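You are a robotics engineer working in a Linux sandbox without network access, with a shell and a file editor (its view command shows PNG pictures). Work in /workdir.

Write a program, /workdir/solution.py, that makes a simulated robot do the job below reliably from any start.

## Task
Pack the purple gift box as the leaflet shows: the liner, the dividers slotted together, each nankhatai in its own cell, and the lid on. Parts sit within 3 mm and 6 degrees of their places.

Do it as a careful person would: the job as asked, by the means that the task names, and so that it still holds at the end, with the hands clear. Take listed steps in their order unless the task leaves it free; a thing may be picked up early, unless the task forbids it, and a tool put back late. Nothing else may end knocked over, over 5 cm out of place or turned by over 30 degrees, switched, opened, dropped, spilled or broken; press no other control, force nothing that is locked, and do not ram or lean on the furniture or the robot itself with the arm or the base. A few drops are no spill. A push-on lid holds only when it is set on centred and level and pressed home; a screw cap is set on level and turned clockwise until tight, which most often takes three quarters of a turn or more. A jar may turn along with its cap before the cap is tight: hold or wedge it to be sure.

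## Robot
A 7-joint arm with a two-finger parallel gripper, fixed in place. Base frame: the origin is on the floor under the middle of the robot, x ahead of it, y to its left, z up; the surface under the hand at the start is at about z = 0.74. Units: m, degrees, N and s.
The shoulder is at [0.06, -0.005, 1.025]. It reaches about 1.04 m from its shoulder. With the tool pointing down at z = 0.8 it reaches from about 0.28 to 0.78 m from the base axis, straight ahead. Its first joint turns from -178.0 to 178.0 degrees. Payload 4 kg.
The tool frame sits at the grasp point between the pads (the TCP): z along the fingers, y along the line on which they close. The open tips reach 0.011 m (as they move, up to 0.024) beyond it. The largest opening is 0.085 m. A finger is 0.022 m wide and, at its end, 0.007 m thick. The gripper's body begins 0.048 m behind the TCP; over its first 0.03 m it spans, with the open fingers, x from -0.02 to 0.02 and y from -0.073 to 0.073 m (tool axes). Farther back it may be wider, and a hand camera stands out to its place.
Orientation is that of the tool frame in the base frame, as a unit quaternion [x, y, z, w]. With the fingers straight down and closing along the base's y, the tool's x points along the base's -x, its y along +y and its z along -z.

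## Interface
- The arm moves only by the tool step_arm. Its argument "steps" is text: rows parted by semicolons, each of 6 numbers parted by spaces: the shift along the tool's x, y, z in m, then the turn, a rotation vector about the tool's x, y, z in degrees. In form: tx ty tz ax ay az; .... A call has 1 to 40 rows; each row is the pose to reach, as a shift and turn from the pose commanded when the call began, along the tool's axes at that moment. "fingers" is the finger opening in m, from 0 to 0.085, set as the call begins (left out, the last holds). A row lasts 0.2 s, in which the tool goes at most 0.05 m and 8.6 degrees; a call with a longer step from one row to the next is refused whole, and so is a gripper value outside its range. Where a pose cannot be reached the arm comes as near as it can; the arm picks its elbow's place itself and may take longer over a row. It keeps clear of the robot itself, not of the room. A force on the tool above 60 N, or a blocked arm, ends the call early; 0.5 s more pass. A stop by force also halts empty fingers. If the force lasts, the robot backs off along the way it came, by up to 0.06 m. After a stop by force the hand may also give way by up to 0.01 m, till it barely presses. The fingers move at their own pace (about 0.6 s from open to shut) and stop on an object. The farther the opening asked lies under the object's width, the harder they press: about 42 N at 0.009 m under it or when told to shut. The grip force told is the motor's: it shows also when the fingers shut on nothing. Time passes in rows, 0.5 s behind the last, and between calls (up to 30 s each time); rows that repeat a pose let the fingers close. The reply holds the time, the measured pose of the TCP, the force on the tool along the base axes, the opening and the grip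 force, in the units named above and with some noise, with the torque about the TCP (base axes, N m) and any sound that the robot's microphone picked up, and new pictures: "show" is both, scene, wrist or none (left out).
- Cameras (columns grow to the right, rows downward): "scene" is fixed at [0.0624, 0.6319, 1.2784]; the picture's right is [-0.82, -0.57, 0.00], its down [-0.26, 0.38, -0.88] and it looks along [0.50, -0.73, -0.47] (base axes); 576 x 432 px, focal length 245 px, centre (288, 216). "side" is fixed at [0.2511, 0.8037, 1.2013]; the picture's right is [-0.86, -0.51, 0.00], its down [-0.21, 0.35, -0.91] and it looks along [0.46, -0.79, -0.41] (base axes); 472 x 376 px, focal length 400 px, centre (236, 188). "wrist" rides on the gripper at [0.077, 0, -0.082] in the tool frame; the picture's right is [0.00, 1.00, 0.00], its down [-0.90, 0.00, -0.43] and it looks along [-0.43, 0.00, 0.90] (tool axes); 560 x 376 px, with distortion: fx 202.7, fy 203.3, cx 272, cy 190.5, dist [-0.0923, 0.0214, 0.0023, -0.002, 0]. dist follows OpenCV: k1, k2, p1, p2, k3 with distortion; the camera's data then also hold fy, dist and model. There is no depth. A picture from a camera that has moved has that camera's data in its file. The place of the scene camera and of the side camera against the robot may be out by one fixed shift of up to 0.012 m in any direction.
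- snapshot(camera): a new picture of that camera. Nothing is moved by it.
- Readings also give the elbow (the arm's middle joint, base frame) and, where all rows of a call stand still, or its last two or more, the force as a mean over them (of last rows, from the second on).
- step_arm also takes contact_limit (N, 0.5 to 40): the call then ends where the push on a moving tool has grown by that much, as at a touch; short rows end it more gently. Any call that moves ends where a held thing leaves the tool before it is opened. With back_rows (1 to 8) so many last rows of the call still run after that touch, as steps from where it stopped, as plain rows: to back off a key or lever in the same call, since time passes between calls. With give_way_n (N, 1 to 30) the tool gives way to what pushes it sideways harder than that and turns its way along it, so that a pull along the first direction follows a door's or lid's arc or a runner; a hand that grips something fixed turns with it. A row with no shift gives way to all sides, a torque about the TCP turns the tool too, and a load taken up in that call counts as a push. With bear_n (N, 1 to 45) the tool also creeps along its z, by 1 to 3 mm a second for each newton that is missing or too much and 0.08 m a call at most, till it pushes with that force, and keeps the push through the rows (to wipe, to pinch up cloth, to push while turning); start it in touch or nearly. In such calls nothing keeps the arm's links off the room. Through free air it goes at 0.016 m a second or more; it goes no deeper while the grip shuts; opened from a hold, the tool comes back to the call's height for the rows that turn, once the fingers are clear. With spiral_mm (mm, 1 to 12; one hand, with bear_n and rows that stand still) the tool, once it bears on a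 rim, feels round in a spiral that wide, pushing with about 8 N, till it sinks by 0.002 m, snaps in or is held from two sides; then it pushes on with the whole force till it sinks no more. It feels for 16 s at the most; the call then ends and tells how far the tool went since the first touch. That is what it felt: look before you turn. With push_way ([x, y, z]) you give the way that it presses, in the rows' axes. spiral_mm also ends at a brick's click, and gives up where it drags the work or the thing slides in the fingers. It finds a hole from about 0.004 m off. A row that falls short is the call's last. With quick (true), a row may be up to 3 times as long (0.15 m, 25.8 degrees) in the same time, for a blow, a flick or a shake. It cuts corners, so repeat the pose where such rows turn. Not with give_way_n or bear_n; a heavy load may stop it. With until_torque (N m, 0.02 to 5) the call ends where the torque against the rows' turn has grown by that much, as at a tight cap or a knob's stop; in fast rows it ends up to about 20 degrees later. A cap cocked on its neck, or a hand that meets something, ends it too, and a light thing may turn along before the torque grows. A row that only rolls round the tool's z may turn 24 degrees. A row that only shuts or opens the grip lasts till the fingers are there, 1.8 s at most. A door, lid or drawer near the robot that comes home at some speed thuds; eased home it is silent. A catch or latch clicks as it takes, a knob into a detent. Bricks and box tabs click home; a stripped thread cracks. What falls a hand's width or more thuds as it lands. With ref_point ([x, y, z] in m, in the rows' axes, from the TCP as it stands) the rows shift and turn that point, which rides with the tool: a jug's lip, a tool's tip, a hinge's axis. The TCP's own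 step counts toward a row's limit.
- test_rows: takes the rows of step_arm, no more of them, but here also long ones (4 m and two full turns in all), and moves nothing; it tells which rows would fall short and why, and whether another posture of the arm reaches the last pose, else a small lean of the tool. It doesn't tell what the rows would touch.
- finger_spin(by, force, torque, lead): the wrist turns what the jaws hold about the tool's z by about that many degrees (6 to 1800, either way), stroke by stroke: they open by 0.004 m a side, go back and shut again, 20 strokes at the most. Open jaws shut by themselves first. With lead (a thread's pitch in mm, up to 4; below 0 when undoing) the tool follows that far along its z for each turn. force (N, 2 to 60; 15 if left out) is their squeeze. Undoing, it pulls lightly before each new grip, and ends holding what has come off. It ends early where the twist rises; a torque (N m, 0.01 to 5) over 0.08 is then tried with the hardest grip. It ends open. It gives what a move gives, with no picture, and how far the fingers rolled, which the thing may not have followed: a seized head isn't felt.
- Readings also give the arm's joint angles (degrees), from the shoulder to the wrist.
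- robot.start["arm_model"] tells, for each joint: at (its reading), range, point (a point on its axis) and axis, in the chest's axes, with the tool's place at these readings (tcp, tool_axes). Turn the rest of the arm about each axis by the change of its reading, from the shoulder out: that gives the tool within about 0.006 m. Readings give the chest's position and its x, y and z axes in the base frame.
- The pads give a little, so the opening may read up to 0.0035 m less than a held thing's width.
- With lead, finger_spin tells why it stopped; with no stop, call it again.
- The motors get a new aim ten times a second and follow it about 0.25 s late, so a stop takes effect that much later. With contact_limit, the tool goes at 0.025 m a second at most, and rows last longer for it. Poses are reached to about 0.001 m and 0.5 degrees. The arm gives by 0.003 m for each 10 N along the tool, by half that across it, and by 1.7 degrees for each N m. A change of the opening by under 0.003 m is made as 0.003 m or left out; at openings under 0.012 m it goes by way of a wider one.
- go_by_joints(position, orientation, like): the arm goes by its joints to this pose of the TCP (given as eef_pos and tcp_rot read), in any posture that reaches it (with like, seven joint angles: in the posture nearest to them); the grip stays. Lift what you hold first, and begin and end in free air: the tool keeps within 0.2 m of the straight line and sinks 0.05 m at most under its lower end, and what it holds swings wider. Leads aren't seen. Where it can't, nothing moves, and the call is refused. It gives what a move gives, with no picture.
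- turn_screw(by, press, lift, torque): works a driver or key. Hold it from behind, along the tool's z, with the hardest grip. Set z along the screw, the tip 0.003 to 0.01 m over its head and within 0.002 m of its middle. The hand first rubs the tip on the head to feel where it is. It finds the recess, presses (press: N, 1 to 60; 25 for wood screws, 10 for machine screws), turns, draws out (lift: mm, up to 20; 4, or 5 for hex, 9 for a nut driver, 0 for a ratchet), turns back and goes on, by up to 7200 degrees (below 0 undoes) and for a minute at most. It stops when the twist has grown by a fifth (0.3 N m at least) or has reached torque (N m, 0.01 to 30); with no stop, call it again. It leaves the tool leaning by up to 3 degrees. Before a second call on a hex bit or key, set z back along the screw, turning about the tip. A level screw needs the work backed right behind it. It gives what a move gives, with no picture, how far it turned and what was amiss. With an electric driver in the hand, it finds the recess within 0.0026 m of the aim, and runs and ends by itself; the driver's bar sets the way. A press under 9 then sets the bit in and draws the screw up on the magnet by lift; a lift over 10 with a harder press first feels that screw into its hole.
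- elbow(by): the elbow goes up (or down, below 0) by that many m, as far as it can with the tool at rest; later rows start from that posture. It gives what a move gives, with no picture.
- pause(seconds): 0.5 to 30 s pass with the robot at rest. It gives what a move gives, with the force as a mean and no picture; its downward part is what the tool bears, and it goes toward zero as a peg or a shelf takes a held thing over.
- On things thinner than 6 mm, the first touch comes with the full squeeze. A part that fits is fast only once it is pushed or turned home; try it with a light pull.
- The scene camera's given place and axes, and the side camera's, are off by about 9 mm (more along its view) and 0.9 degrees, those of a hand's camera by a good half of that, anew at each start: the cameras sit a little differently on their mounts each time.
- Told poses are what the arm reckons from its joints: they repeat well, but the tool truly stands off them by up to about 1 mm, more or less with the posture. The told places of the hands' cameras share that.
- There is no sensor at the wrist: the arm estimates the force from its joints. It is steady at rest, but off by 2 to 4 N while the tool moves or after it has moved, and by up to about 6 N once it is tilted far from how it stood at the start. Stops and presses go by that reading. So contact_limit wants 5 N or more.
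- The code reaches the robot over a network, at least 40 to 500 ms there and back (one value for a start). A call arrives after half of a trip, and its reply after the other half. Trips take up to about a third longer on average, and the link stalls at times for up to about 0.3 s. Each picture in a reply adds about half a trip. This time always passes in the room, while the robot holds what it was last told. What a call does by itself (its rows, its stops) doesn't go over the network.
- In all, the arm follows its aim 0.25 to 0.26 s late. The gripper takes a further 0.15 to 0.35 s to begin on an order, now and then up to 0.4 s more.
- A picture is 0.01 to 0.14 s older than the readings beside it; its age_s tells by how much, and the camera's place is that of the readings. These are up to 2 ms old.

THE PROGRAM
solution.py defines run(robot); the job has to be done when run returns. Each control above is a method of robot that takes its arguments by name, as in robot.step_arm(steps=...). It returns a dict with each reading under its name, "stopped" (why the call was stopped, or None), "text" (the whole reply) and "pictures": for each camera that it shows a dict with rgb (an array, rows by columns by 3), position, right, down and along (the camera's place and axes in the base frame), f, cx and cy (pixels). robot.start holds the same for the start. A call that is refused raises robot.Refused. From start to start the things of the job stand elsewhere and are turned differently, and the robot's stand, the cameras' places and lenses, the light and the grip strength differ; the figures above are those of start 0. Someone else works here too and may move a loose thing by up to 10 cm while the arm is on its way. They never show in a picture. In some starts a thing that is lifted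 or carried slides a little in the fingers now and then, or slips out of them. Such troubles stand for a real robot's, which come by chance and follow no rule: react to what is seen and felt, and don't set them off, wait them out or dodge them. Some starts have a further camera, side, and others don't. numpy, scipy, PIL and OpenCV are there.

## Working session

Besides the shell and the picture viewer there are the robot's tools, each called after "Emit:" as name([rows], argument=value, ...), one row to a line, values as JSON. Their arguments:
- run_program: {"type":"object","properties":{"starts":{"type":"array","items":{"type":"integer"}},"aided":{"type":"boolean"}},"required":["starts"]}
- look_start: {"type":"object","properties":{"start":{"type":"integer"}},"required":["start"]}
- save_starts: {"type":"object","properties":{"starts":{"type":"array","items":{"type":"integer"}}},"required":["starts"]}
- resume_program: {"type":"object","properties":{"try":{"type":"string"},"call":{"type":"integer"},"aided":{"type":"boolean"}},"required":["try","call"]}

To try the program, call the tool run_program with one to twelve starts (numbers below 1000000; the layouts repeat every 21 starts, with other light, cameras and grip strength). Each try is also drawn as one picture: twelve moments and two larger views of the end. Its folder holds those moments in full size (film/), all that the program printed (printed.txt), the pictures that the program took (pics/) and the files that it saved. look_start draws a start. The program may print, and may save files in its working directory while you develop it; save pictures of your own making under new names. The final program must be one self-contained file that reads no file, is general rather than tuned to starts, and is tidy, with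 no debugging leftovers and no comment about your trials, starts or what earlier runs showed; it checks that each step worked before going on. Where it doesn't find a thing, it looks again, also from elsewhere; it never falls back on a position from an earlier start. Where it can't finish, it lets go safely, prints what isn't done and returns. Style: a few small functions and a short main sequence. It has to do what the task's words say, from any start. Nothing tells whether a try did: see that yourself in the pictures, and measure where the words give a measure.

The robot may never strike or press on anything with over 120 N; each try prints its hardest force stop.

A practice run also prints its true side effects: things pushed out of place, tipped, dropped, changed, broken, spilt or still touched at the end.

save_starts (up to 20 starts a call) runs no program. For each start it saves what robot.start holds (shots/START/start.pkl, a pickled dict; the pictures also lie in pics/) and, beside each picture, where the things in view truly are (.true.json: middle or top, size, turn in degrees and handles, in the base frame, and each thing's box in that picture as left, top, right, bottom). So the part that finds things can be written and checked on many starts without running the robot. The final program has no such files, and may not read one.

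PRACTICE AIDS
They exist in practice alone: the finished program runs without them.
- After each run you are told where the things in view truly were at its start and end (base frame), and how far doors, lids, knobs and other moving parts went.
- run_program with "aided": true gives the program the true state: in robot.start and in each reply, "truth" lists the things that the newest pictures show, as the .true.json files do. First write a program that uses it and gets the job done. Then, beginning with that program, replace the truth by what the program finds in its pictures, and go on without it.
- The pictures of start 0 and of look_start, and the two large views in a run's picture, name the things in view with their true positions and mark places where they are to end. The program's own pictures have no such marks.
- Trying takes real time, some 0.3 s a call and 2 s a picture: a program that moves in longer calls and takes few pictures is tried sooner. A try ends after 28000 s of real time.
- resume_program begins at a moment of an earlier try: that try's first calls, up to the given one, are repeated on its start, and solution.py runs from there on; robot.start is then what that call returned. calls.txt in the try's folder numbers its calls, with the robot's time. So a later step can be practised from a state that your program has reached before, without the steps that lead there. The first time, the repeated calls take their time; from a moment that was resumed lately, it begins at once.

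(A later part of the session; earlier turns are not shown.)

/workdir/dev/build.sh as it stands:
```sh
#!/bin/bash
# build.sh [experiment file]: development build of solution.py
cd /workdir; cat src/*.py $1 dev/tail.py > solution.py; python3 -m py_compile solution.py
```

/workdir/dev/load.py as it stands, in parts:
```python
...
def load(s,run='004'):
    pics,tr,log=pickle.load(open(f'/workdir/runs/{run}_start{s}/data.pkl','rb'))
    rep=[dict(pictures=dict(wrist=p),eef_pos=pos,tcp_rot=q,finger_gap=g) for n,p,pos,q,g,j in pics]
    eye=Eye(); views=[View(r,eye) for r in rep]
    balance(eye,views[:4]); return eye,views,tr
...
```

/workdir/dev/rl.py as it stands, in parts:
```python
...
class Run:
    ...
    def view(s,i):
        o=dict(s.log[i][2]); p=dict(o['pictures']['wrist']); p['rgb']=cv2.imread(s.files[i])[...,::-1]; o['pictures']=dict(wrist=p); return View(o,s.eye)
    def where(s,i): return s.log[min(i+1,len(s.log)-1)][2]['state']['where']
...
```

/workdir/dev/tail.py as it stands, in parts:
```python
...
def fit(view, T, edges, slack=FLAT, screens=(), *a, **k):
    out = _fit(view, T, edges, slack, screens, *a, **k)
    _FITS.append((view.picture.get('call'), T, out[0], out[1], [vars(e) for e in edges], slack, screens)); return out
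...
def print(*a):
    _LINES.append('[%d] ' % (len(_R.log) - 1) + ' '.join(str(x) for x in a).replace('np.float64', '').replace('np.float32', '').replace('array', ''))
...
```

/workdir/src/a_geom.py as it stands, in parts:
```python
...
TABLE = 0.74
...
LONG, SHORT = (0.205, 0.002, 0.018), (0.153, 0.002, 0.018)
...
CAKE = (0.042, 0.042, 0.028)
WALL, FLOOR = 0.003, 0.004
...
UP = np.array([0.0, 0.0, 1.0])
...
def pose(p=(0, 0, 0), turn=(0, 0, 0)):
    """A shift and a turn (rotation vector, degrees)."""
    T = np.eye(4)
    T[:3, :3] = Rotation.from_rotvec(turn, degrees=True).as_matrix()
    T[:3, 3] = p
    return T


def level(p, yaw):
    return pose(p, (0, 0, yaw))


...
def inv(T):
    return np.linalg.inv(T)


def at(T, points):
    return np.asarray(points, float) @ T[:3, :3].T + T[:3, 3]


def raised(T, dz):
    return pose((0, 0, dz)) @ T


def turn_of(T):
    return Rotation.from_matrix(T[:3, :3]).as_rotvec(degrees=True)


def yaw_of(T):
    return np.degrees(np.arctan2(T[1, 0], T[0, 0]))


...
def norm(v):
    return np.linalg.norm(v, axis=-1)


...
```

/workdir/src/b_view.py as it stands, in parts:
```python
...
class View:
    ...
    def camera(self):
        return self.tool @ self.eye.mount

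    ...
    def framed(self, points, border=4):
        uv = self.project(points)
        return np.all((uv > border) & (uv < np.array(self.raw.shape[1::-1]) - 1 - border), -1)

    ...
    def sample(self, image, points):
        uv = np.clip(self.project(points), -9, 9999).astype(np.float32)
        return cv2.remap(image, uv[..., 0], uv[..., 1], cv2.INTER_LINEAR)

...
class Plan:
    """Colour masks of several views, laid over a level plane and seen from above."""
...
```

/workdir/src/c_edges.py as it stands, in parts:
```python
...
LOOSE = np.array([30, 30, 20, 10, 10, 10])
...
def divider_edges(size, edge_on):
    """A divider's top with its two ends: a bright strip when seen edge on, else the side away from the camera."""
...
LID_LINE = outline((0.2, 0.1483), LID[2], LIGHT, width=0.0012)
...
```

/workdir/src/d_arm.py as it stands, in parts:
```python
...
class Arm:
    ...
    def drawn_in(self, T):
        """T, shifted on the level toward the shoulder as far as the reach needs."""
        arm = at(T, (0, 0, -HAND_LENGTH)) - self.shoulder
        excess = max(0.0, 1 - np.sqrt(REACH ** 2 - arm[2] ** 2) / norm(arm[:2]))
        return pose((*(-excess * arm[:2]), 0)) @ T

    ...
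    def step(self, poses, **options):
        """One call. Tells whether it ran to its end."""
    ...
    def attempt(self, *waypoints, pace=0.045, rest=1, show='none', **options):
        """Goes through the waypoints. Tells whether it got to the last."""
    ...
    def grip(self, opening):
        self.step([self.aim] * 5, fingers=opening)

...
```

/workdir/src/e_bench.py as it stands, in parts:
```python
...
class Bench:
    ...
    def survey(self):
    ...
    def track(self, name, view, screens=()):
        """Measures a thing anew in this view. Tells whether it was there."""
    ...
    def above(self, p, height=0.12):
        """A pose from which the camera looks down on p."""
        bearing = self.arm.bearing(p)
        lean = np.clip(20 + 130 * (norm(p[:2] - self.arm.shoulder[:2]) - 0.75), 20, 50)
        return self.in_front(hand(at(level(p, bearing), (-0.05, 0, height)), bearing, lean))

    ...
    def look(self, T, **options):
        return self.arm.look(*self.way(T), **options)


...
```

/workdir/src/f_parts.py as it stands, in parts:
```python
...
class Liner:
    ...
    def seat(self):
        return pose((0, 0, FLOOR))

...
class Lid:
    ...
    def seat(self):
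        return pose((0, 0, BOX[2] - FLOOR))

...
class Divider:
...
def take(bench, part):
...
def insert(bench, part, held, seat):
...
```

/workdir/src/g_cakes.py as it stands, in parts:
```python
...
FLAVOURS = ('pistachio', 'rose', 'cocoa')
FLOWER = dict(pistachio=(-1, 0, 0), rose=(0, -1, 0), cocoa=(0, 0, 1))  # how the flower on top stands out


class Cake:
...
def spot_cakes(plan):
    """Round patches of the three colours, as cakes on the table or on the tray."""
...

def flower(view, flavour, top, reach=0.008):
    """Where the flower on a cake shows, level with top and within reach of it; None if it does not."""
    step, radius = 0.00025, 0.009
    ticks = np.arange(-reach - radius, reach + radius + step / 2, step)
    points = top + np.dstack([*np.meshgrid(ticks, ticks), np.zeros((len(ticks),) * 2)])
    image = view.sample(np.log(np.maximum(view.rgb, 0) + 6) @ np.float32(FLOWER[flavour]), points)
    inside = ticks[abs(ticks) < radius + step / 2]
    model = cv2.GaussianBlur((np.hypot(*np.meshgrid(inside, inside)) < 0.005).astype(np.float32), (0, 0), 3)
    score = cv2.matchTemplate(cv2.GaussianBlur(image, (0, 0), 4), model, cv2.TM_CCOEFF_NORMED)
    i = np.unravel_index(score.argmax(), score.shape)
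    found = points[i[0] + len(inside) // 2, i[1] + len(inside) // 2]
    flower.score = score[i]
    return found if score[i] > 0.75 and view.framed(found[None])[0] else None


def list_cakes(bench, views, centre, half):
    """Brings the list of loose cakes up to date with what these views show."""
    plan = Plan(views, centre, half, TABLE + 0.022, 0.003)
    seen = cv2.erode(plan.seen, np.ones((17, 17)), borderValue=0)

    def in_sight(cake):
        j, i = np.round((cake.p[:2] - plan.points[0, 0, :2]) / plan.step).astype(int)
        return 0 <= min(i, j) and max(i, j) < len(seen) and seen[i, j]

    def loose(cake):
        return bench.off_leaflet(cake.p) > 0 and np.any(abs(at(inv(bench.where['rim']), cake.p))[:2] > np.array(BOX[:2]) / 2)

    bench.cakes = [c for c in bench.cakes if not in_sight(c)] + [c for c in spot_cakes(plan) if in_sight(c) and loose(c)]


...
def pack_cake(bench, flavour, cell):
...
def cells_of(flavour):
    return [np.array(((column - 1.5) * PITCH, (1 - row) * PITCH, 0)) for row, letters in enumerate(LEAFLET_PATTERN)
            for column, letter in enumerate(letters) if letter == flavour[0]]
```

View /workdir/v/a.png

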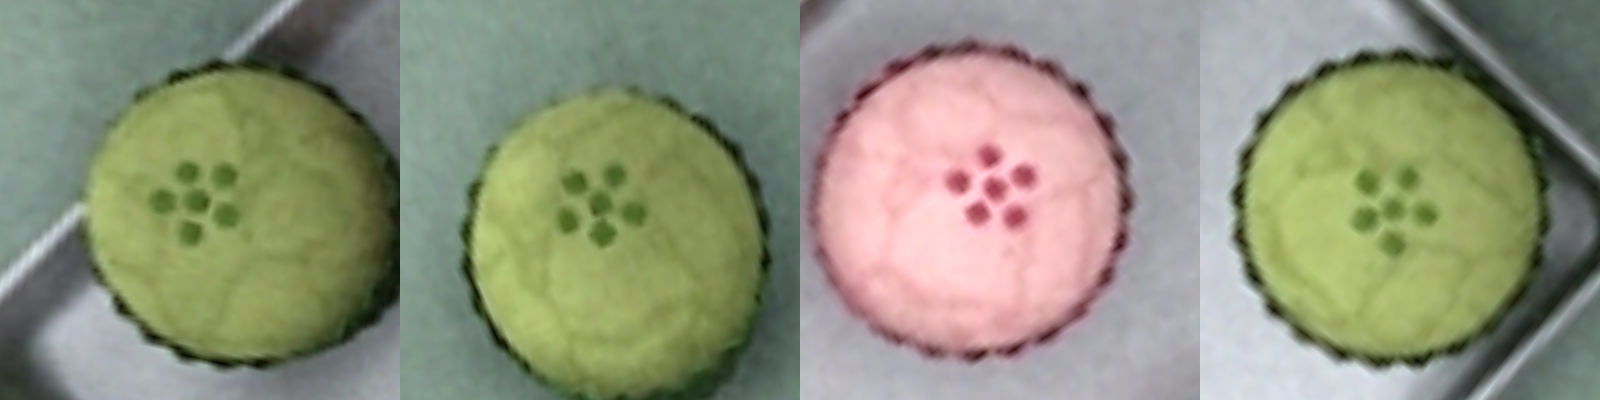

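```bash
cd /workdir && python3 - <<'E'
import re
s=open('src/g_cakes.py').read()
a=s.index('def flower(view'); b=s.index('def list_cakes')
new='''def fine_detail(image):
    return cv2.GaussianBlur(image, (0, 0), 2) - cv2.GaussianBlur(image, (0, 0), 10)


@cache
def flower_models():
    """A dot with five round it, at all its turns."""
    grid = np.dstack(np.meshgrid(*[np.arange(-60, 61) * GRAIN] * 2))
    models = []
    for turn in range(0, 72, 9):
        dots = [(0, 0)] + [at(level((0, 0, 0), turn + 72 * i), (0.0042, 0, 0))[:2] for i in range(5)]
        model = np.min([norm(grid - dot) for dot in dots], 0) < 0.00145
        models.append(fine_detail(cv2.GaussianBlur(model.astype(np.float32), (0, 0), 1.2))[30:-30, 30:-30])
    return models


def flower(view, flavour, top, reach=0.008):
    """Where the flower on a cake shows, level with top and within reach of it; None if it does not."""
    ticks = np.arange(-round(reach / GRAIN) - 30, round(reach / GRAIN) + 31) * GRAIN
    points = top + np.dstack([*np.meshgrid(ticks, ticks), np.zeros((len(ticks),) * 2)])
    image = fine_detail(view.sample(np.log(np.maximum(view.rgb, 0) + 6) @ np.float32(FLOWER[flavour]), points))
    score = np.max([cv2.matchTemplate(image, model, cv2.TM_CCOEFF_NORMED) for model in flower_models()], 0)
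    i = np.unravel_index(score.argmax(), score.shape)
    found = points[i[0] + 30, i[1] + 30]
    flower.score = score[i]
    return found if score[i] > 0.6 and view.framed(found[None])[0] else None


'''
s=s[:a]+new+s[b:]
s=s.replace("# how the flower on top stands out\n","# how the flower on top stands out\nGRAIN = 0.00025  # the pixel size of a straightened picture of it\n")
open('src/g_cakes.py','w').write(s)
E
cat > dev/t11.py <<'E'
exec(open('/workdir/dev/rl.py').read())
r=Run('010_start23')
for c in (100,101,106,110,111,112,117,121,122):
    v=r.view(c); cs=spot_cakes(Plan([v],v.camera[:3,3],0.25,TABLE+0.022,0.003)); out=[]
    for k in cs:
        f=flower(v,k.flavour,k.p+CAKE[2]*UP,0.01); s=flower.score
        flower(v,k.flavour,k.p+CAKE[2]*UP+(0.016,0,0),0.004)
        out.append('%s %.2f/%.2f d%.2f'%(k.flavour[0],s,flower.score,norm(k.p-v.camera[:3,3])))
    print(c,out)
for c in (106,117):
    v=r.view(c); p=at(v.tool,(0,0,0.0062)); print(flower(v,'pistachio',p),p,flower.score)
E
OMP_NUM_THREADS=1 python3 dev/t11.py
```

```text
100 ['r 0.88/0.40 d0.22', 'p 0.88/0.43 d0.21', 'r 0.89/0.40 d0.23', 'r 0.92/0.44 d0.24', 'p 0.89/0.33 d0.26', 'c 0.90/0.25 d0.23', 'c 0.85/0.28 d0.28', 'c 0.91/0.27 d0.25', 'c 0.90/0.24 d0.25']
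101 ['r 0.91/0.35 d0.16', 'p 0.87/0.22 d0.17', 'r 0.91/0.25 d0.15', 'r 0.93/0.34 d0.16', 'c 0.90/0.25 d0.18', 'c 0.90/0.23 d0.21', 'p 0.87/0.21 d0.22', 'c 0.43/0.22 d0.21']
106 ['p 0.34/0.37 d0.19', 'p 0.34/0.32 d0.17']
110 ['p 0.92/0.17 d0.18', 'p 0.30/0.23 d0.32', 'r 0.29/0.22 d0.37']
111 ['r 0.92/0.38 d0.24', 'p 0.92/0.42 d0.21', 'r 0.89/0.31 d0.28', 'c 0.49/0.29 d0.33', 'r 0.86/0.37 d0.30', 'p 0.30/0.11 d0.32']
112 ['p 0.91/0.41 d0.17', 'r 0.90/0.31 d0.22', 'c 0.27/0.12 d0.31', 'r 0.39/0.27 d0.27']
117 ['p 0.89/0.30 d0.19', 'p 0.81/0.26 d0.21', 'r 0.36/0.23 d0.24', 'c 0.86/0.19 d0.20', 'p 0.31/0.15 d0.17', 'r 0.83/0.24 d0.32']
121 ['p 0.88/0.23 d0.18', 'p 0.90/0.29 d0.20', 'p 0.87/0.26 d0.23', 'c 0.86/0.33 d0.22', 'r 0.87/0.29 d0.26', 'r 0.38/0.27 d0.30']
122 ['p 0.88/0.27 d0.21', 'r 0.90/0.28 d0.22', 'p 0.85/0.36 d0.26', 'c 0.86/0.29 d0.22', 'p 0.79/0.17 d0.34']
[0.649 0.117 0.809] [0.649 0.118 0.809] 0.8929873
[0.542 0.232 0.808] [0.543 0.233 0.808] 0.8634457
```

```bash
cd /workdir && ls shots/0 shots/0/pics; python3 -c "
import json
d=json.load(open('shots/0/pics/000_scene.true.json'))
print(type(d))
for t in (d if isinstance(d,list) else d.get('things',d))[:20]: print(t)
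" | cut -c1-260; head -c 1500 runs/010_start0/calls.txt
```

```text
shots/0:
pics
start.pkl

shots/0/pics:
000_scene.json
000_scene.png
000_scene.true.json
000_side.json
000_side.png
000_side.true.json
000_wrist.json
000_wrist.png
000_wrist.true.json
<class 'dict'>
{'name': 'gift box', 'centre': [0.728, -0.001, 0.748], 'size': [0.22, 0.168, 0.016], 'yaw': -85.0, 'tilt': 0, 'foot_top_z': [0.74, 0.756], 'box': [209, 213, 273, 250]}
{'name': 'gold liner', 'centre': [0.55, -0.29, 0.752], 'size': [0.213, 0.161, 0.024], 'yaw': -87.0, 'tilt': 0, 'foot_top_z': [0.74, 0.764], 'box': [287, 199, 337, 229]}
{'name': 'long divider', 'centre': [0.608, -0.007, 0.755], 'size': [0.205, 0.002, 0.018], 'yaw': -90.0, 'tilt': 0, 'foot_top_z': [0.746, 0.764], 'box': [248, 223, 281, 250]}
{'name': 'long divider', 'centre': [0.582, -0.007, 0.755], 'size': [0.205, 0.002, 0.018], 'yaw': -90.0, 'tilt': 0, 'foot_top_z': [0.746, 0.764], 'box': [253, 225, 286, 252]}
{'name': 'short divider', 'centre': [0.556, -0.007, 0.755], 'size': [0.153, 0.002, 0.018], 'yaw': -90.0, 'tilt': 0, 'foot_top_z': [0.746, 0.764], 'box': [263, 229, 287, 251]}
{'name': 'short divider', 'centre': [0.53, -0.006, 0.755], 'size': [0.153, 0.002, 0.018], 'yaw': -90.0, 'tilt': 0, 'foot_top_z': [0.746, 0.764], 'box': [269, 231, 293, 253]}
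{'name': 'short divider', 'centre': [0.504, -0.006, 0.755], 'size': [0.153, 0.002, 0.018], 'yaw': -90.0, 'tilt': 0, 'foot_top_z': [0.746, 0.764], 'box': [274, 233, 298, 256]}
{'name': 'pistachio nankhatai', 'centre': [0.98, 0.367, 0.754], 'size': [0.042, 0.042, 0.028], 'yaw': 56.0, 'tilt': 0, 'foot_top_z': [0.74, 0.768], 'box': [114, 247, 128, 257]}
{'name': 'pistachio nankhatai', 'centre': [0.677, 0.327, 0.758], 'size': [0.042, 0.042, 0.028], 'yaw': 120.0, 'tilt': 0, 'foot_top_z': [0.744, 0.772], 'box': [174, 270, 188, 283]}
{'name': 'pistachio nankhatai', 'centre': [0.761, 0.335, 0.758], 'size': [0.042, 0.042, 0.028], 'yaw': -176.0, 'tilt': 0, 'foot_top_z': [0.744, 0.772], 'box': [156, 262, 170, 274]}
{'name': 'pistachio nankhatai', 'centre': [0.639, 0.432, 0.754], 'size': [0.042, 0.042, 0.028], 'yaw': -171.0, 'tilt': 0, 'foot_top_z': [0.74, 0.768], 'box': [147, 297, 165, 313]}
{'name': 'rose nankhatai', 'centre': [0.584, 0.26, 0.758], 'size': [0.042, 0.042, 0.028], 'yaw': -90.0, 'tilt': 0, 'foot_top_z': [0.744, 0.772], 'box': [211, 269, 225, 282]}
{'name': 'rose nankhatai', 'centre': [0.652, 0.26, 0.758], 'size': [0.042, 0.042, 0.028], 'yaw': -90.0, 'tilt': 0, 'foot_top_z': [0.744, 0.772], 'box': [197, 262, 210, 274]}
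{'name': 'rose nankhatai', 'centre': [0.728, 0.173, 0.758], 'size': [0.042, 0.042, 0.028], 'yaw': -35.0, 'tilt': 0, 'foot_top_z': [0.744, 0.772], 'box': [203, 242, 215, 253]}
{'name': 'rose nankhatai', 'centre': [0.889, 0.313, 0.754], 'size': [0.042, 0.042, 0.028], 'yaw': -59.0, 'tilt': 0, 'foot_top_z': [0.74, 0.768], 'box': [143, 248, 156, 258]}
{'name': 'cocoa nankhatai', 'centre': [0.58, 0.334, 0.758], 'size': [0.042, 0.042, 0.028], 'yaw': 20.0, 'tilt': 0, 'foot_top_z': [0.744, 0.772], 'box': [191, 283, 207, 298]}
1 7.2 s go_by_joints
2 8.4 s step_arm
3 10.8 s step_arm
4 13.2 s step_arm
5 19.8 s step_arm
6 22.2 s step_arm
7 24.6 s step_arm
8 26.5 s step_arm
9 28.9 s step_arm
10 31.3 s step_arm
11 39.8 s step_arm
12 42.8 s step_arm
13 43.9 s step_arm
14 45.3 s step_arm
15 47.3 s step_arm
16 48.7 s step_arm
17 51.8 s step_arm
18 53.1 s step_arm
19 54.5 s step_arm
20 55.8 s step_arm
21 57.2 s step_arm
22 58.6 s step_arm
23 60.3 s step_arm
24 62.3 s step_arm
25 63.4 s step_arm
26 67.0 s step_arm
27 69.3 s step_arm
28 73.2 s step_arm
29 74.3 s step_arm
30 75.7 s step_arm
31 77.7 s step_arm
32 79.1 s step_arm
33 81.3 s step_arm
34 82.5 s step_arm
35 83.8 s step_arm
36 86.6 s step_arm
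37 88.5 s step_arm
38 89.6 s step_arm
39 93.2 s step_arm
40 95.4 s step_arm
41 99.3 s step_arm
42 100.4 s step_arm
43 101.8 s step_arm
44 103.7 s step_arm
45 105.1 s step_arm
46 110.9 s step_arm
47 112.0 s step_arm
48 113.4 s step_arm
49 114.8 s step_arm
50 116.1 s step_arm
51 118.9 s step_arm
52 120.8 s step_arm
53 121.9 s step_arm
54 125.5 s step_arm
55 127.7 s step_arm
56 131.7 s step_arm
57 132.7 s step_arm
58 134.1 s step_arm
59 136.1 s step_arm
60 137.5 s step_arm
61 141.3 s step_arm
62 142.4 s step_arm
63 143.8 s step_arm
64 145.1 s step_arm
65 146.5 s step_arm
66 149.3 s step_arm
67 151.3 s step_arm
68 152.5 s step_arm
69 154.7 s step_arm
70 156.9 s step_arm
71 160.8 s step_arm
72 162.1 s step_arm
73 163.5 s step_arm
74 165.4 s step_arm
75 166.8 s step_arm
76 170.6 s step_arm
77 171.7 s step_arm
78 173.1
```

View /workdir/runs/010_start0/film.png

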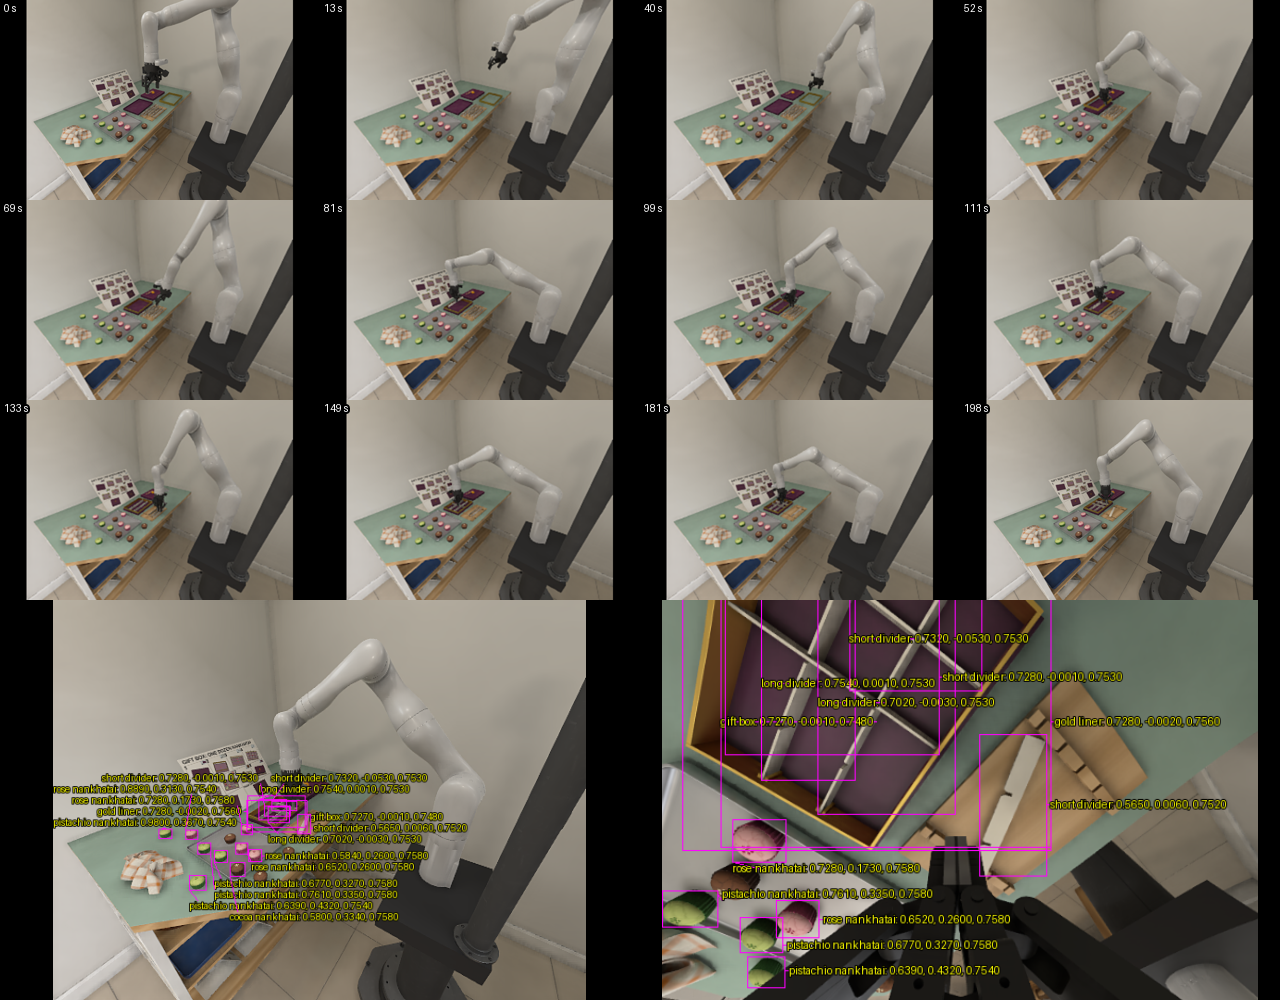

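```bash
cd /workdir && cat > dev/e3.py <<'E'

def _tr(bench,name,p):
    ts=[t for t in bench.arm.reply.get('truth',[]) if name in t['name']]
    if not ts: return None
    t=min(ts,key=lambda t:norm(np.array(t['centre'])-p)); return t
def run(robot):
    arm=Arm(robot); bench=Bench(arm); views=bench.survey()
    def guard(f,n=2):
        for k in range(n):
            try: f(); return True
            except Exception as e:
                import traceback
                print('TROUBLE',repr(e),'gap',arm.gap, '' if isinstance(e,Trouble) else traceback.format_exc().splitlines()[-3])
                arm.step([arm.aim]*4,show='wrist')
                if arm.reply['finger_force']<1 or arm.gap<0.001 or 'left' in str(e): arm.attempt(arm.drawn_in(raised(arm.aim,0.04)),show='wrist')
                else: arm.grip(min(0.085,arm.gap+0.01)); arm.attempt(arm.drawn_in(raised(arm.aim,0.04)),show='wrist')
    parts=[Liner()]+[Divider(LONG,y) for y in (-0.026,0.026)]+[Divider(SHORT,x) for x in (0,-0.052,0.052)]
    for i,part in enumerate(parts):
        print('==',part.name)
        guard(lambda: insert(bench,part,*take(bench,part)))
        if i==0: bench.where['rim']=bench.where['box']@pose((0,0,FLOOR))
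        view=bench.look(bench.above(bench.where['rim'][:3,3],0.1),fingers=0.085); bench.track('rim',view)
        out=[]
        for q in parts[1:i+1][-1:]:
            T0=bench.where['rim']@q.seat(); T,sh=fit(view,T0,divider_edges(q.size,abs(at(inv(T0),view.camera[:3,3])[1])<0.01))
            out.append(('%.2f'%sh,((inv(T0)@T)[:2,3]*1e3).round(1).tolist(),'%.2f'%yaw_of(inv(T0)@T)))
        print('   placed',out)
    list_cakes(bench,views,(0.6,0.25),0.6); print([(c.flavour[0],c.p.round(3).tolist()) for c in bench.cakes])
    for f in FLAVOURS:
        for cell in cells_of(f):
            print('==',f,cell)
            guard(lambda: pack_cake(bench,f,cell))
    view=bench.look(bench.above(bench.where['rim'][:3,3],0.1),fingers=0.085); bench.track('rim',view)
    print('== lid'); part=Lid(); guard(lambda: insert(bench,part,*take(bench,part)))
    view=bench.look(bench.above(bench.where['rim'][:3,3],0.14),fingers=0.085)
    T0=bench.where['rim']@part.seat(); T,sh=fit(view,T0,LID_LINE,LOOSE); print('lid',sh,(inv(T0)@T)[:3,3]*1e3,turn_of(inv(T0)@T))
E
dev/build.sh dev/e3.py
```

```text
(no output)
```

Emit:
run_program(starts=[42,45,51,56], aided=true)

```text
start 42: the program ran to its end; ended at 511 s after 257 calls; force stops 0; side effects: none; picture: runs/011_start42/film.png
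truly, at the start (base frame, m): gift box middle [0.728, -0.001, 0.748], turned -85.0 degrees; gold liner middle [0.55, -0.29, 0.752], turned -87.0 degrees; long divider middle [0.608, -0.007, 0.755], turned -90.0 degrees; long divider middle [0.582, -0.007, 0.755], turned -90.0 degrees; short divider middle [0.556, -0.007, 0.755], turned -90.0 degrees; short divider middle [0.53, -0.006, 0.755], turned -90.0 degrees; short divider middle [0.504, -0.006, 0.755], turned -90.0 degrees; pistachio nankhatai middle [0.98, 0.367, 0.754], turned 56.0 degrees; pistachio nankhatai middle [0.677, 0.327, 0.758], turned 120.0 degrees; pistachio nankhatai middle [0.761, 0.335, 0.758], turned -176.0 degrees; pistachio nankhatai middle [0.639, 0.432, 0.754], turned -171.0 degrees; rose nankhatai middle [0.584, 0.26, 0.758], turned -90.0 degrees; rose nankhatai middle [0.652, 0.26, 0.758], turned -90.0 degrees; rose nankhatai middle [0.728, 0.173, 0.758], turned -35.0 degrees; rose nankhatai middle [0.889, 0.313, 0.754], turned -59.0 degrees; cocoa nankhatai middle [0.58, 0.334, 0.758], turned 20.0 degrees
truly, at the end (base frame, m): gift box middle [0.732, 0.117, 0.748], turned -87.0 degrees; gold liner middle [0.732, 0.117, 0.756], turned -87.0 degrees; long divider middle [0.706, 0.117, 0.753], turned 93.0 degrees; long divider middle [0.758, 0.12, 0.753], turned 93.0 degrees; short divider middle [0.735, 0.066, 0.753], turned -177.0 degrees; short divider middle [0.729, 0.17, 0.753], turned 3.0 degrees; short divider middle [0.732, 0.118, 0.753], turned -177.0 degrees; pistachio nankhatai middle [0.98, 0.367, 0.754], turned 56.0 degrees; pistachio nankhatai middle [0.684, 0.037, 0.758], turned 81.0 degrees; pistachio nankhatai middle [0.789, 0.042, 0.758], turned 116.0 degrees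; pistachio nankhatai middle [0.675, 0.192, 0.758], turned 153.0 degrees; rose nankhatai middle [0.675, 0.144, 0.758], turned -112.0 degrees; rose nankhatai middle [0.737, 0.039, 0.758], turned -127.0 degrees; rose nankhatai middle [0.727, 0.195, 0.758], turned -48.0 degrees; rose nankhatai middle [0.786, 0.095, 0.758], turned -85.0 degrees; cocoa nankhatai middle [0.706, 0.128, 0.779], turned -149.0 degrees

start 45: the program ran to its end; ended at 513 s after 257 calls; force stops 0; side effects: none; picture: runs/011_start45/film.png
truly, at the start (base frame, m): gift box middle [0.745, -0.102, 0.748], turned -89.0 degrees; gold liner middle [0.579, -0.353, 0.752], turned -86.0 degrees; long divider middle [0.603, -0.113, 0.755], turned -92.0 degrees; long divider middle [0.577, -0.112, 0.755], turned -92.0 degrees; short divider middle [0.551, -0.112, 0.755], turned -92.0 degrees; short divider middle [0.525, -0.111, 0.755], turned -92.0 degrees; short divider middle [0.499, -0.11, 0.755], turned -92.0 degrees; pistachio nankhatai middle [0.492, 0.069, 0.754], turned -171.0 degrees; pistachio nankhatai middle [0.672, 0.222, 0.758], turned -177.0 degrees; pistachio nankhatai middle [0.58, 0.339, 0.754], turned -95.0 degrees; pistachio nankhatai middle [0.976, 0.25, 0.754], turned -68.0 degrees; rose nankhatai middle [0.674, 0.379, 0.754], turned -37.0 degrees; rose nankhatai middle [0.652, 0.16, 0.758], turned -90.0 degrees; rose nankhatai middle [0.72, 0.099, 0.758], turned -74.0 degrees; rose nankhatai middle [0.788, 0.16, 0.758], turned -90.0 degrees; cocoa nankhatai middle [0.501, 0.136, 0.754], turned 177.0 degrees
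truly, at the end (base frame, m): gift box middle [0.746, -0.102, 0.748], turned -89.0 degrees; gold liner middle [0.745, -0.102, 0.756], turned -89.0 degrees; long divider middle [0.719, -0.102, 0.753], turned -89.0 degrees; long divider middle [0.771, -0.102, 0.753], turned -89.0 degrees; short divider middle [0.746, -0.154, 0.753], turned 1.0 degrees; short divider middle [0.745, -0.102, 0.753], turned -1.0 degrees; short divider middle [0.744, -0.049, 0.753], turned 0.0 degrees; pistachio nankhatai middle [0.694, -0.183, 0.758], turned 150.0 degrees; pistachio nankhatai middle [0.692, -0.026, 0.758], turned 165.0 degrees; pistachio nankhatai middle [0.693, -0.155, 0.778], turned -152.0 degrees; pistachio nankhatai middle [0.797, -0.179, 0.758], turned -125.0 degrees; rose nankhatai middle [0.744, -0.024, 0.758], turned -70.0 degrees; rose nankhatai middle [0.692, -0.077, 0.758], turned -102.0 degrees; rose nankhatai middle [0.747, -0.181, 0.758], turned -96.0 degrees; rose nankhatai middle [0.797, -0.126, 0.758], turned -99.0 degrees; cocoa nankhatai middle [0.693, -0.122, 0.758], turned 163.0 degrees

start 51: the program ran to its end; ended at 469 s after 218 calls; force stops 0; side effects: none; picture: runs/011_start51/film.png
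truly, at the start (base frame, m): gift box middle [0.621, 0.487, 0.748], turned 3.0 degrees; gold liner middle [0.869, 0.323, 0.752], turned 5.0 degrees; long divider middle [0.613, 0.353, 0.755], turned -5.0 degrees; long divider middle [0.61, 0.327, 0.755], turned -5.0 degrees; short divider middle [0.608, 0.301, 0.755], turned -5.0 degrees; short divider middle [0.606, 0.275, 0.755], turned -5.0 degrees; short divider middle [0.604, 0.249, 0.755], turned -5.0 degrees; pistachio nankhatai middle [0.245, 0.252, 0.754], turned -133.0 degrees; pistachio nankhatai middle [0.23, 0.673, 0.754], turned 73.0 degrees; pistachio nankhatai middle [0.312, 0.268, 0.754], turned -179.0 degrees; pistachio nankhatai middle [0.064, 0.417, 0.754], turned -168.0 degrees; rose nankhatai middle [0.34, 0.334, 0.758], turned 0.0 degrees; rose nankhatai middle [0.34, 0.402, 0.758], turned 0.0 degrees; rose nankhatai middle [0.41, 0.475, 0.758], turned 136.0 degrees; rose nankhatai middle [0.186, 0.426, 0.754], turned 94.0 degrees; cocoa nankhatai middle [0.26, 0.495, 0.758], turned 70.0 degrees
truly, at the end (base frame, m): gift box middle [0.621, 0.487, 0.748], turned 3.0 degrees; gold liner middle [0.621, 0.487, 0.756], turned 3.0 degrees; long divider middle [0.622, 0.461, 0.753], turned 3.0 degrees; short divider middle [0.621, 0.487, 0.753], turned 93.0 degrees; short divider middle [0.673, 0.489, 0.753], turned 93.0 degrees; short divider middle [0.569, 0.484, 0.753], turned 93.0 degrees; pistachio nankhatai middle [0.245, 0.252, 0.754], turned -133.0 degrees; pistachio nankhatai middle [0.23, 0.673, 0.754], turned 73.0 degrees; pistachio nankhatai middle [0.312, 0.268, 0.754], turned -179.0 degrees; pistachio nankhatai middle [0.064, 0.417, 0.754], turned -168.0 degrees; rose nankhatai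 middle [0.645, 0.54, 0.758], turned 12.0 degrees; rose nankhatai middle [0.7, 0.49, 0.758], turned -24.0 degrees; rose nankhatai middle [0.598, 0.434, 0.758], turned 159.0 degrees; rose nankhatai middle [0.543, 0.483, 0.758], turned 38.0 degrees; cocoa nankhatai middle [0.648, 0.488, 0.758], turned 34.0 degrees; cocoa nankhatai middle [0.596, 0.485, 0.758], turned -90.0 degrees

start 56: the program ran to its end; ended at 431 s after 234 calls; force stops 0; side effects: none; picture: runs/011_start56/film.png
truly, at the start (base frame, m): gift box middle [0.767, -0.005, 0.748], turned -47.0 degrees; gold liner middle [0.854, -0.344, 0.752], turned -47.0 degrees; long divider middle [0.694, -0.12, 0.755], turned -46.0 degrees; long divider middle [0.675, -0.139, 0.755], turned -46.0 degrees; short divider middle [0.656, -0.157, 0.755], turned -46.0 degrees; short divider middle [0.638, -0.175, 0.755], turned -46.0 degrees; short divider middle [0.619, -0.193, 0.755], turned -46.0 degrees; pistachio nankhatai middle [0.396, 0.231, 0.754], turned 119.0 degrees; pistachio nankhatai middle [0.489, -0.057, 0.754], turned 75.0 degrees; pistachio nankhatai middle [0.398, 0.025, 0.754], turned -158.0 degrees; pistachio nankhatai middle [0.537, 0.252, 0.758], turned -31.0 degrees; rose nankhatai middle [0.426, 0.122, 0.758], turned 75.0 degrees; rose nankhatai middle [0.525, 0.115, 0.758], turned -45.0 degrees; rose nankhatai middle [0.352, 0.167, 0.754], turned -74.0 degrees; rose nankhatai middle [0.621, 0.211, 0.758], turned -45.0 degrees; cocoa nankhatai middle [0.549, 0.03, 0.758], turned -122.0 degrees
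truly, at the end (base frame, m): gift box middle [0.767, -0.005, 0.748], turned -47.0 degrees; gold liner middle [0.766, -0.006, 0.756], turned -47.0 degrees; long divider middle [0.747, -0.023, 0.753], turned -47.0 degrees; long divider middle [0.786, 0.011, 0.753], turned -47.0 degrees; short divider middle [0.802, -0.044, 0.753], turned 42.0 degrees; short divider middle [0.731, 0.032, 0.753], turned 42.0 degrees; short divider middle [0.766, -0.006, 0.753], turned 42.0 degrees; pistachio nankhatai middle [0.781, -0.097, 0.758], turned 80.0 degrees; pistachio nankhatai middle [0.674, 0.018, 0.758], turned 78.0 degrees; pistachio nankhatai middle [0.398, 0.025, 0.754], turned -158.0 degrees; pistachio nankhatai middle [0.857, -0.028, 0.758], turned -60.0 degrees; rose nankhatai middle [0.426, 0.122, 0.758], turned 75.0 degrees; rose nankhatai middle [0.525, 0.115, 0.758], turned -45.0 degrees; rose nankhatai middle [0.352, 0.167, 0.754], turned -74.0 degrees; rose nankhatai middle [0.621, 0.211, 0.758], turned -45.0 degrees; cocoa nankhatai middle [0.784, -0.025, 0.758], turned -127.0 degrees
```

```bash
cd /workdir; cat > dev/an.py <<'E'
import sys,glob,re
for d in sorted(glob.glob(f'/workdir/runs/{sys.argv[1]}*')):
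    print('#####',d[14:]); cur=''
    for l in open(d+'/notes.txt'):
        l=l.rstrip(); nums=[float(x) for x in re.findall(r'-?\d+\.\d*(?:e-?\d+)?',l)]; show=False
        if '==' in l: cur=l; continue
        if any(k in l for k in('STOP','TROUBLE','CRASH','lid 0','lid 1','False','None')): show=True
        elif ' held ' in l: show=nums[0]<0.7 or max(map(abs,nums[1:]))>1.0
        elif ' track ' in l: show=nums[0]<0.7 or max(map(abs,nums[1:]))>2.0
        elif ' take ' in l: show=nums[0]<0.7 or max(map(abs,nums[1:4]))>3.0
        elif 'in hand' in l: show=max(map(abs,nums[1:4]))>1.5
        elif 'landed' in l: show=max(map(abs,nums[4:6]))>1.8
        elif 'placed [(' in l: show=nums[0]<0.7 or max(map(abs,nums[1:]))>1.0
        if show:
            if cur: print(cur); cur=''
            print(re.sub(r' +',' ',l.replace('; the commanded pose is now the measured one',''))[:190])
E
python3 dev/an.py 011
```

```text
##### 011_start42
[10] == liner
[17] held 0.77 [-0.153 0.29 1.044] [ 0.478 -0.102 -0.192]
[21] held 0.88 [-0.277 -0.223 -1.634] [-0.713 0.208 0.096]
[127] == pistachio [ 0.078 -0.052  0.   ]
[128] TROUBLE Trouble('there is no way to take the pistachio nankhatai') gap 0.0848
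[131] TROUBLE Trouble('there is no way to take the pistachio nankhatai') gap 0.0848
[188] == cocoa [-0.026  0.     0.   ]
[197] STOP stopped in row 2: the force on the tool changed by as much as was asked; the commanded pose now lies on the row's line, as far along as the tool got |
[197] TROUBLE Trouble("the arm stopped short: stopped in row 2: the force on the tool changed by as much as was asked; the commanded pose now lies on the row's line, as far along as the tool
[211] landed 0.40907523 [ 0.057 0.43 34.739] False
[222] == cocoa [ 0.026 -0.052  0.   ]
[225] TROUBLE ValueError('min() iterable argument is empty') gap 0.0469 File "solution.py", line 1049, in pack_cake
[230] TROUBLE ValueError('min() iterable argument is empty') gap 0.0469 File "solution.py", line 1049, in pack_cake
[233] == lid
[234] track lid 0.20 [-1.531 0.434 0. ] 0.01
[234] track lid 1.00 [-13.082 11.802 0. ] 0.03
[235] take lid 0.85 [-0.218 0.179 0. ] [ 0.771 -0.272 0.74 ] 90.0264380249408
[239] STOP stopped in row 4: the held thing left the tool |
[239] TROUBLE Trouble('the arm stopped short: stopped in row 4: the held thing left the tool') gap 0.0
[242] track lid 1.00 [-0.651 0.988 0. ] 3.32
[243] take lid 0.90 [-0.354 0.11 0. ] [ 0.77 -0.272 0.74 ] 93.34459809523496
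[248] held 1.00 [ 1.304 -5.341 1.109] [-10.153 -1.35 1.848]
[248] track rim 0.00 [ 0. -0. 0.] -0.00
[254] STOP stopped in row 4: the force on the tool changed by as much as was asked; the commanded pose now lies on the row's line, as far along as the tool got |
[254] down 0.0 False [0.7, -0.4, 0.6] [[0.43, -0.26, 11.78], [0.31, -0.09, 12.28]]
[257] lid 1.0 [ 1.102 -1.257 4.408] [-4.766 -6.898 0.428]
##### 011_start45
[10] == liner
[17] held 0.85 [-0.489 0.46 -2.964] [-2.495 -0.333 0.847]
[21] held 0.93 [ 0.961 -0.227 3.159] [ 2.263 0.421 -0.698]
[24] == long divider
[38] placed [('0.93', [1.2, -0.1], '0.05')]
[100] == pistachio [-0.078  0.052  0.   ]
[109] STOP stopped in row 2: the force on the tool changed by as much as was asked; the commanded pose now lies on the row's line, as far along as the tool got |
[109] TROUBLE Trouble("the arm stopped short: stopped in row 2: the force on the tool changed by as much as was asked; the commanded pose now lies on the row's line, as far along as the tool
[123] landed 0.2916563 [ 0.19 0.481 37.98 ] False
[134] == pistachio [-0.078 -0.052  0.   ]
[141] track rim 0.00 [0. 0. 0.] 0.00
[145] == pistachio [ 0.078 -0.052  0.   ]
[148] TROUBLE ValueError('min() iterable argument is empty') gap 0.0469 File "solution.py", line 1049, in pack_cake
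[153] TROUBLE ValueError('min() iterable argument is empty') gap 0.0469 File "solution.py", line 1049, in pack_cake
[199] == cocoa [-0.026  0.052  0.   ]
[206] track rim 0.55 [-1.475 -0.12 0. ] -0.65
[244] == lid
[245] track lid 1.00 [2.289 3.954 0. ] -0.00
[246] take lid 0.87 [-1.308 0.224 0. ] [ 0.77 -0.373 0.74 ] 89.96709010848815
[254] STOP stopped in row 6: the force on the tool changed by as much as was asked; the commanded pose now lies on the row's line, as far along as the tool got |
[254] down 0.0 False [1.0, -0.2, 2.2] [[0.66, -2.94, 11.81], [-0.65, -1.27, 8.33]]
[254] held 1.00 [-0.43 3.12 1.188] [ 5.495 0.864 -0.836]
[257] lid 1.0 [-0.519 0.406 11.116] [ 6.465 0.537 -0.315]
##### 011_start51
[37] == long divider
[44] held 1.00 [-0.028 1.048 0. ] [-0. 0. -0.243]
[91] == pistachio [-0.078  0.052  0.   ]
[92] STOP None |
[92] TROUBLE Trouble('the arm stopped short: out of reach') gap 0.0848
[95] STOP None |
[95] TROUBLE Trouble('the arm stopped short: out of reach') gap 0.0848
[97] == pistachio [0.078 0.052 0.   ]
[98] STOP None |
[98] TROUBLE Trouble('the arm stopped short: out of reach') gap 0.0848
[101] STOP None |
[101] TROUBLE Trouble('the arm stopped short: out of reach') gap 0.0848
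[103] == pistachio [-0.078 -0.052  0.   ]
[104] STOP None |
[104] TROUBLE Trouble('the arm stopped short: out of reach') gap 0.0848
[107] STOP None |
[107] TROUBLE Trouble('the arm stopped short: out of reach') gap 0.0848
[109] == pistachio [ 0.078 -0.052  0.   ]
[110] STOP None |
[110] TROUBLE Trouble('the arm stopped short: out of reach') gap 0.0848
[113] STOP None |
[113] TROUBLE Trouble('the arm stopped short: out of reach') gap 0.0848
[204] == lid
[205] track lid 0.48 [ 2.514 -4.032 0. ] 0.28
[206] track lid 0.52 [-2.023 -3.702 0. ] 0.31
[206] track lid 1.00 [-31.513 -3.868 0. ] 0.33
[207] take lid 1.00 [ 0.252 -0.054 0. ] [0.897 0.516 0.74 ] 0.27207959993272385
[212] held 1.00 [-0.08 -1.016 0.501] [ 0.056 0.053 -0.09 ]
[212] track rim 0.00 [0. 0. 0.] 0.00
[218] lid 1.0 [0.111 1.189 0.405] [-0.034 -0.05 -0.169]
##### 011_start56
[82] == short divider
[89] held 1.00 [-1.458 -0.119 -0. ] [ 0. -0. -0.323]
[97] held 1.00 [-2.23 -0.032 -0. ] [ 0. -0. -0.009]
[133] == pistachio [ 0.078 -0.052  0.   ]
[136] TROUBLE ValueError('min() iterable argument is empty') gap 0.0468 File "solution.py", line 1049, in pack_cake
[141] TROUBLE ValueError('min() iterable argument is empty') gap 0.0468 File "solution.py", line 1049, in pack_cake
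[143] == rose [0.026 0.052 0.   ]
[144] STOP None |
[144] TROUBLE Trouble('the arm stopped short: out of reach') gap 0.0852
[147] STOP None |
[147] TROUBLE Trouble('the arm stopped short: out of reach') gap 0.0852
[149] == rose [-0.078  0.     0.   ]
[150] STOP None |
[150] TROUBLE Trouble('the arm stopped short: out of reach') gap 0.0852
[153] STOP None |
[153] TROUBLE Trouble('the arm stopped short: out of reach') gap 0.0852
[155] == rose [0.078 0.    0.   ]
[156] STOP None |
[156] TROUBLE Trouble('the arm stopped short: out of reach') gap 0.0852
[159] STOP None |
[159] TROUBLE Trouble('the arm stopped short: out of reach') gap 0.0852
[161] == rose [-0.026 -0.052  0.   ]
[162] STOP None |
[162] TROUBLE Trouble('the arm stopped short: out of reach') gap 0.0852
[165] STOP None |
[165] TROUBLE Trouble('the arm stopped short: out of reach') gap 0.0852
[212] == lid
[213] track lid 0.82 [5.241 1.08 0. ] -0.08
[214] take lid 0.57 [-0.013 -0.102 0. ] [ 0.977 -0.171 0.74 ] 134.95182220062017
[218] STOP stopped in row 4: the held thing left the tool |
[218] TROUBLE Trouble('the arm stopped short: stopped in row 4: the held thing left the tool') gap 0.0
[221] track lid 0.15 [10.02 0.494 0. ] -0.75
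[221] track lid 1.00 [20.665 3.186 -0. ] 5.69
[222] take lid 1.00 [-0.692 0.359 0. ] [ 0.998 -0.168 0.74 ] 140.56218426685754
[227] track rim 0.00 [0. 0. 0.] 0.00
[234] lid 1.0 [ 0.041 -0.593 0.212] [ 0.021 -0.034 -0.08 ]
```

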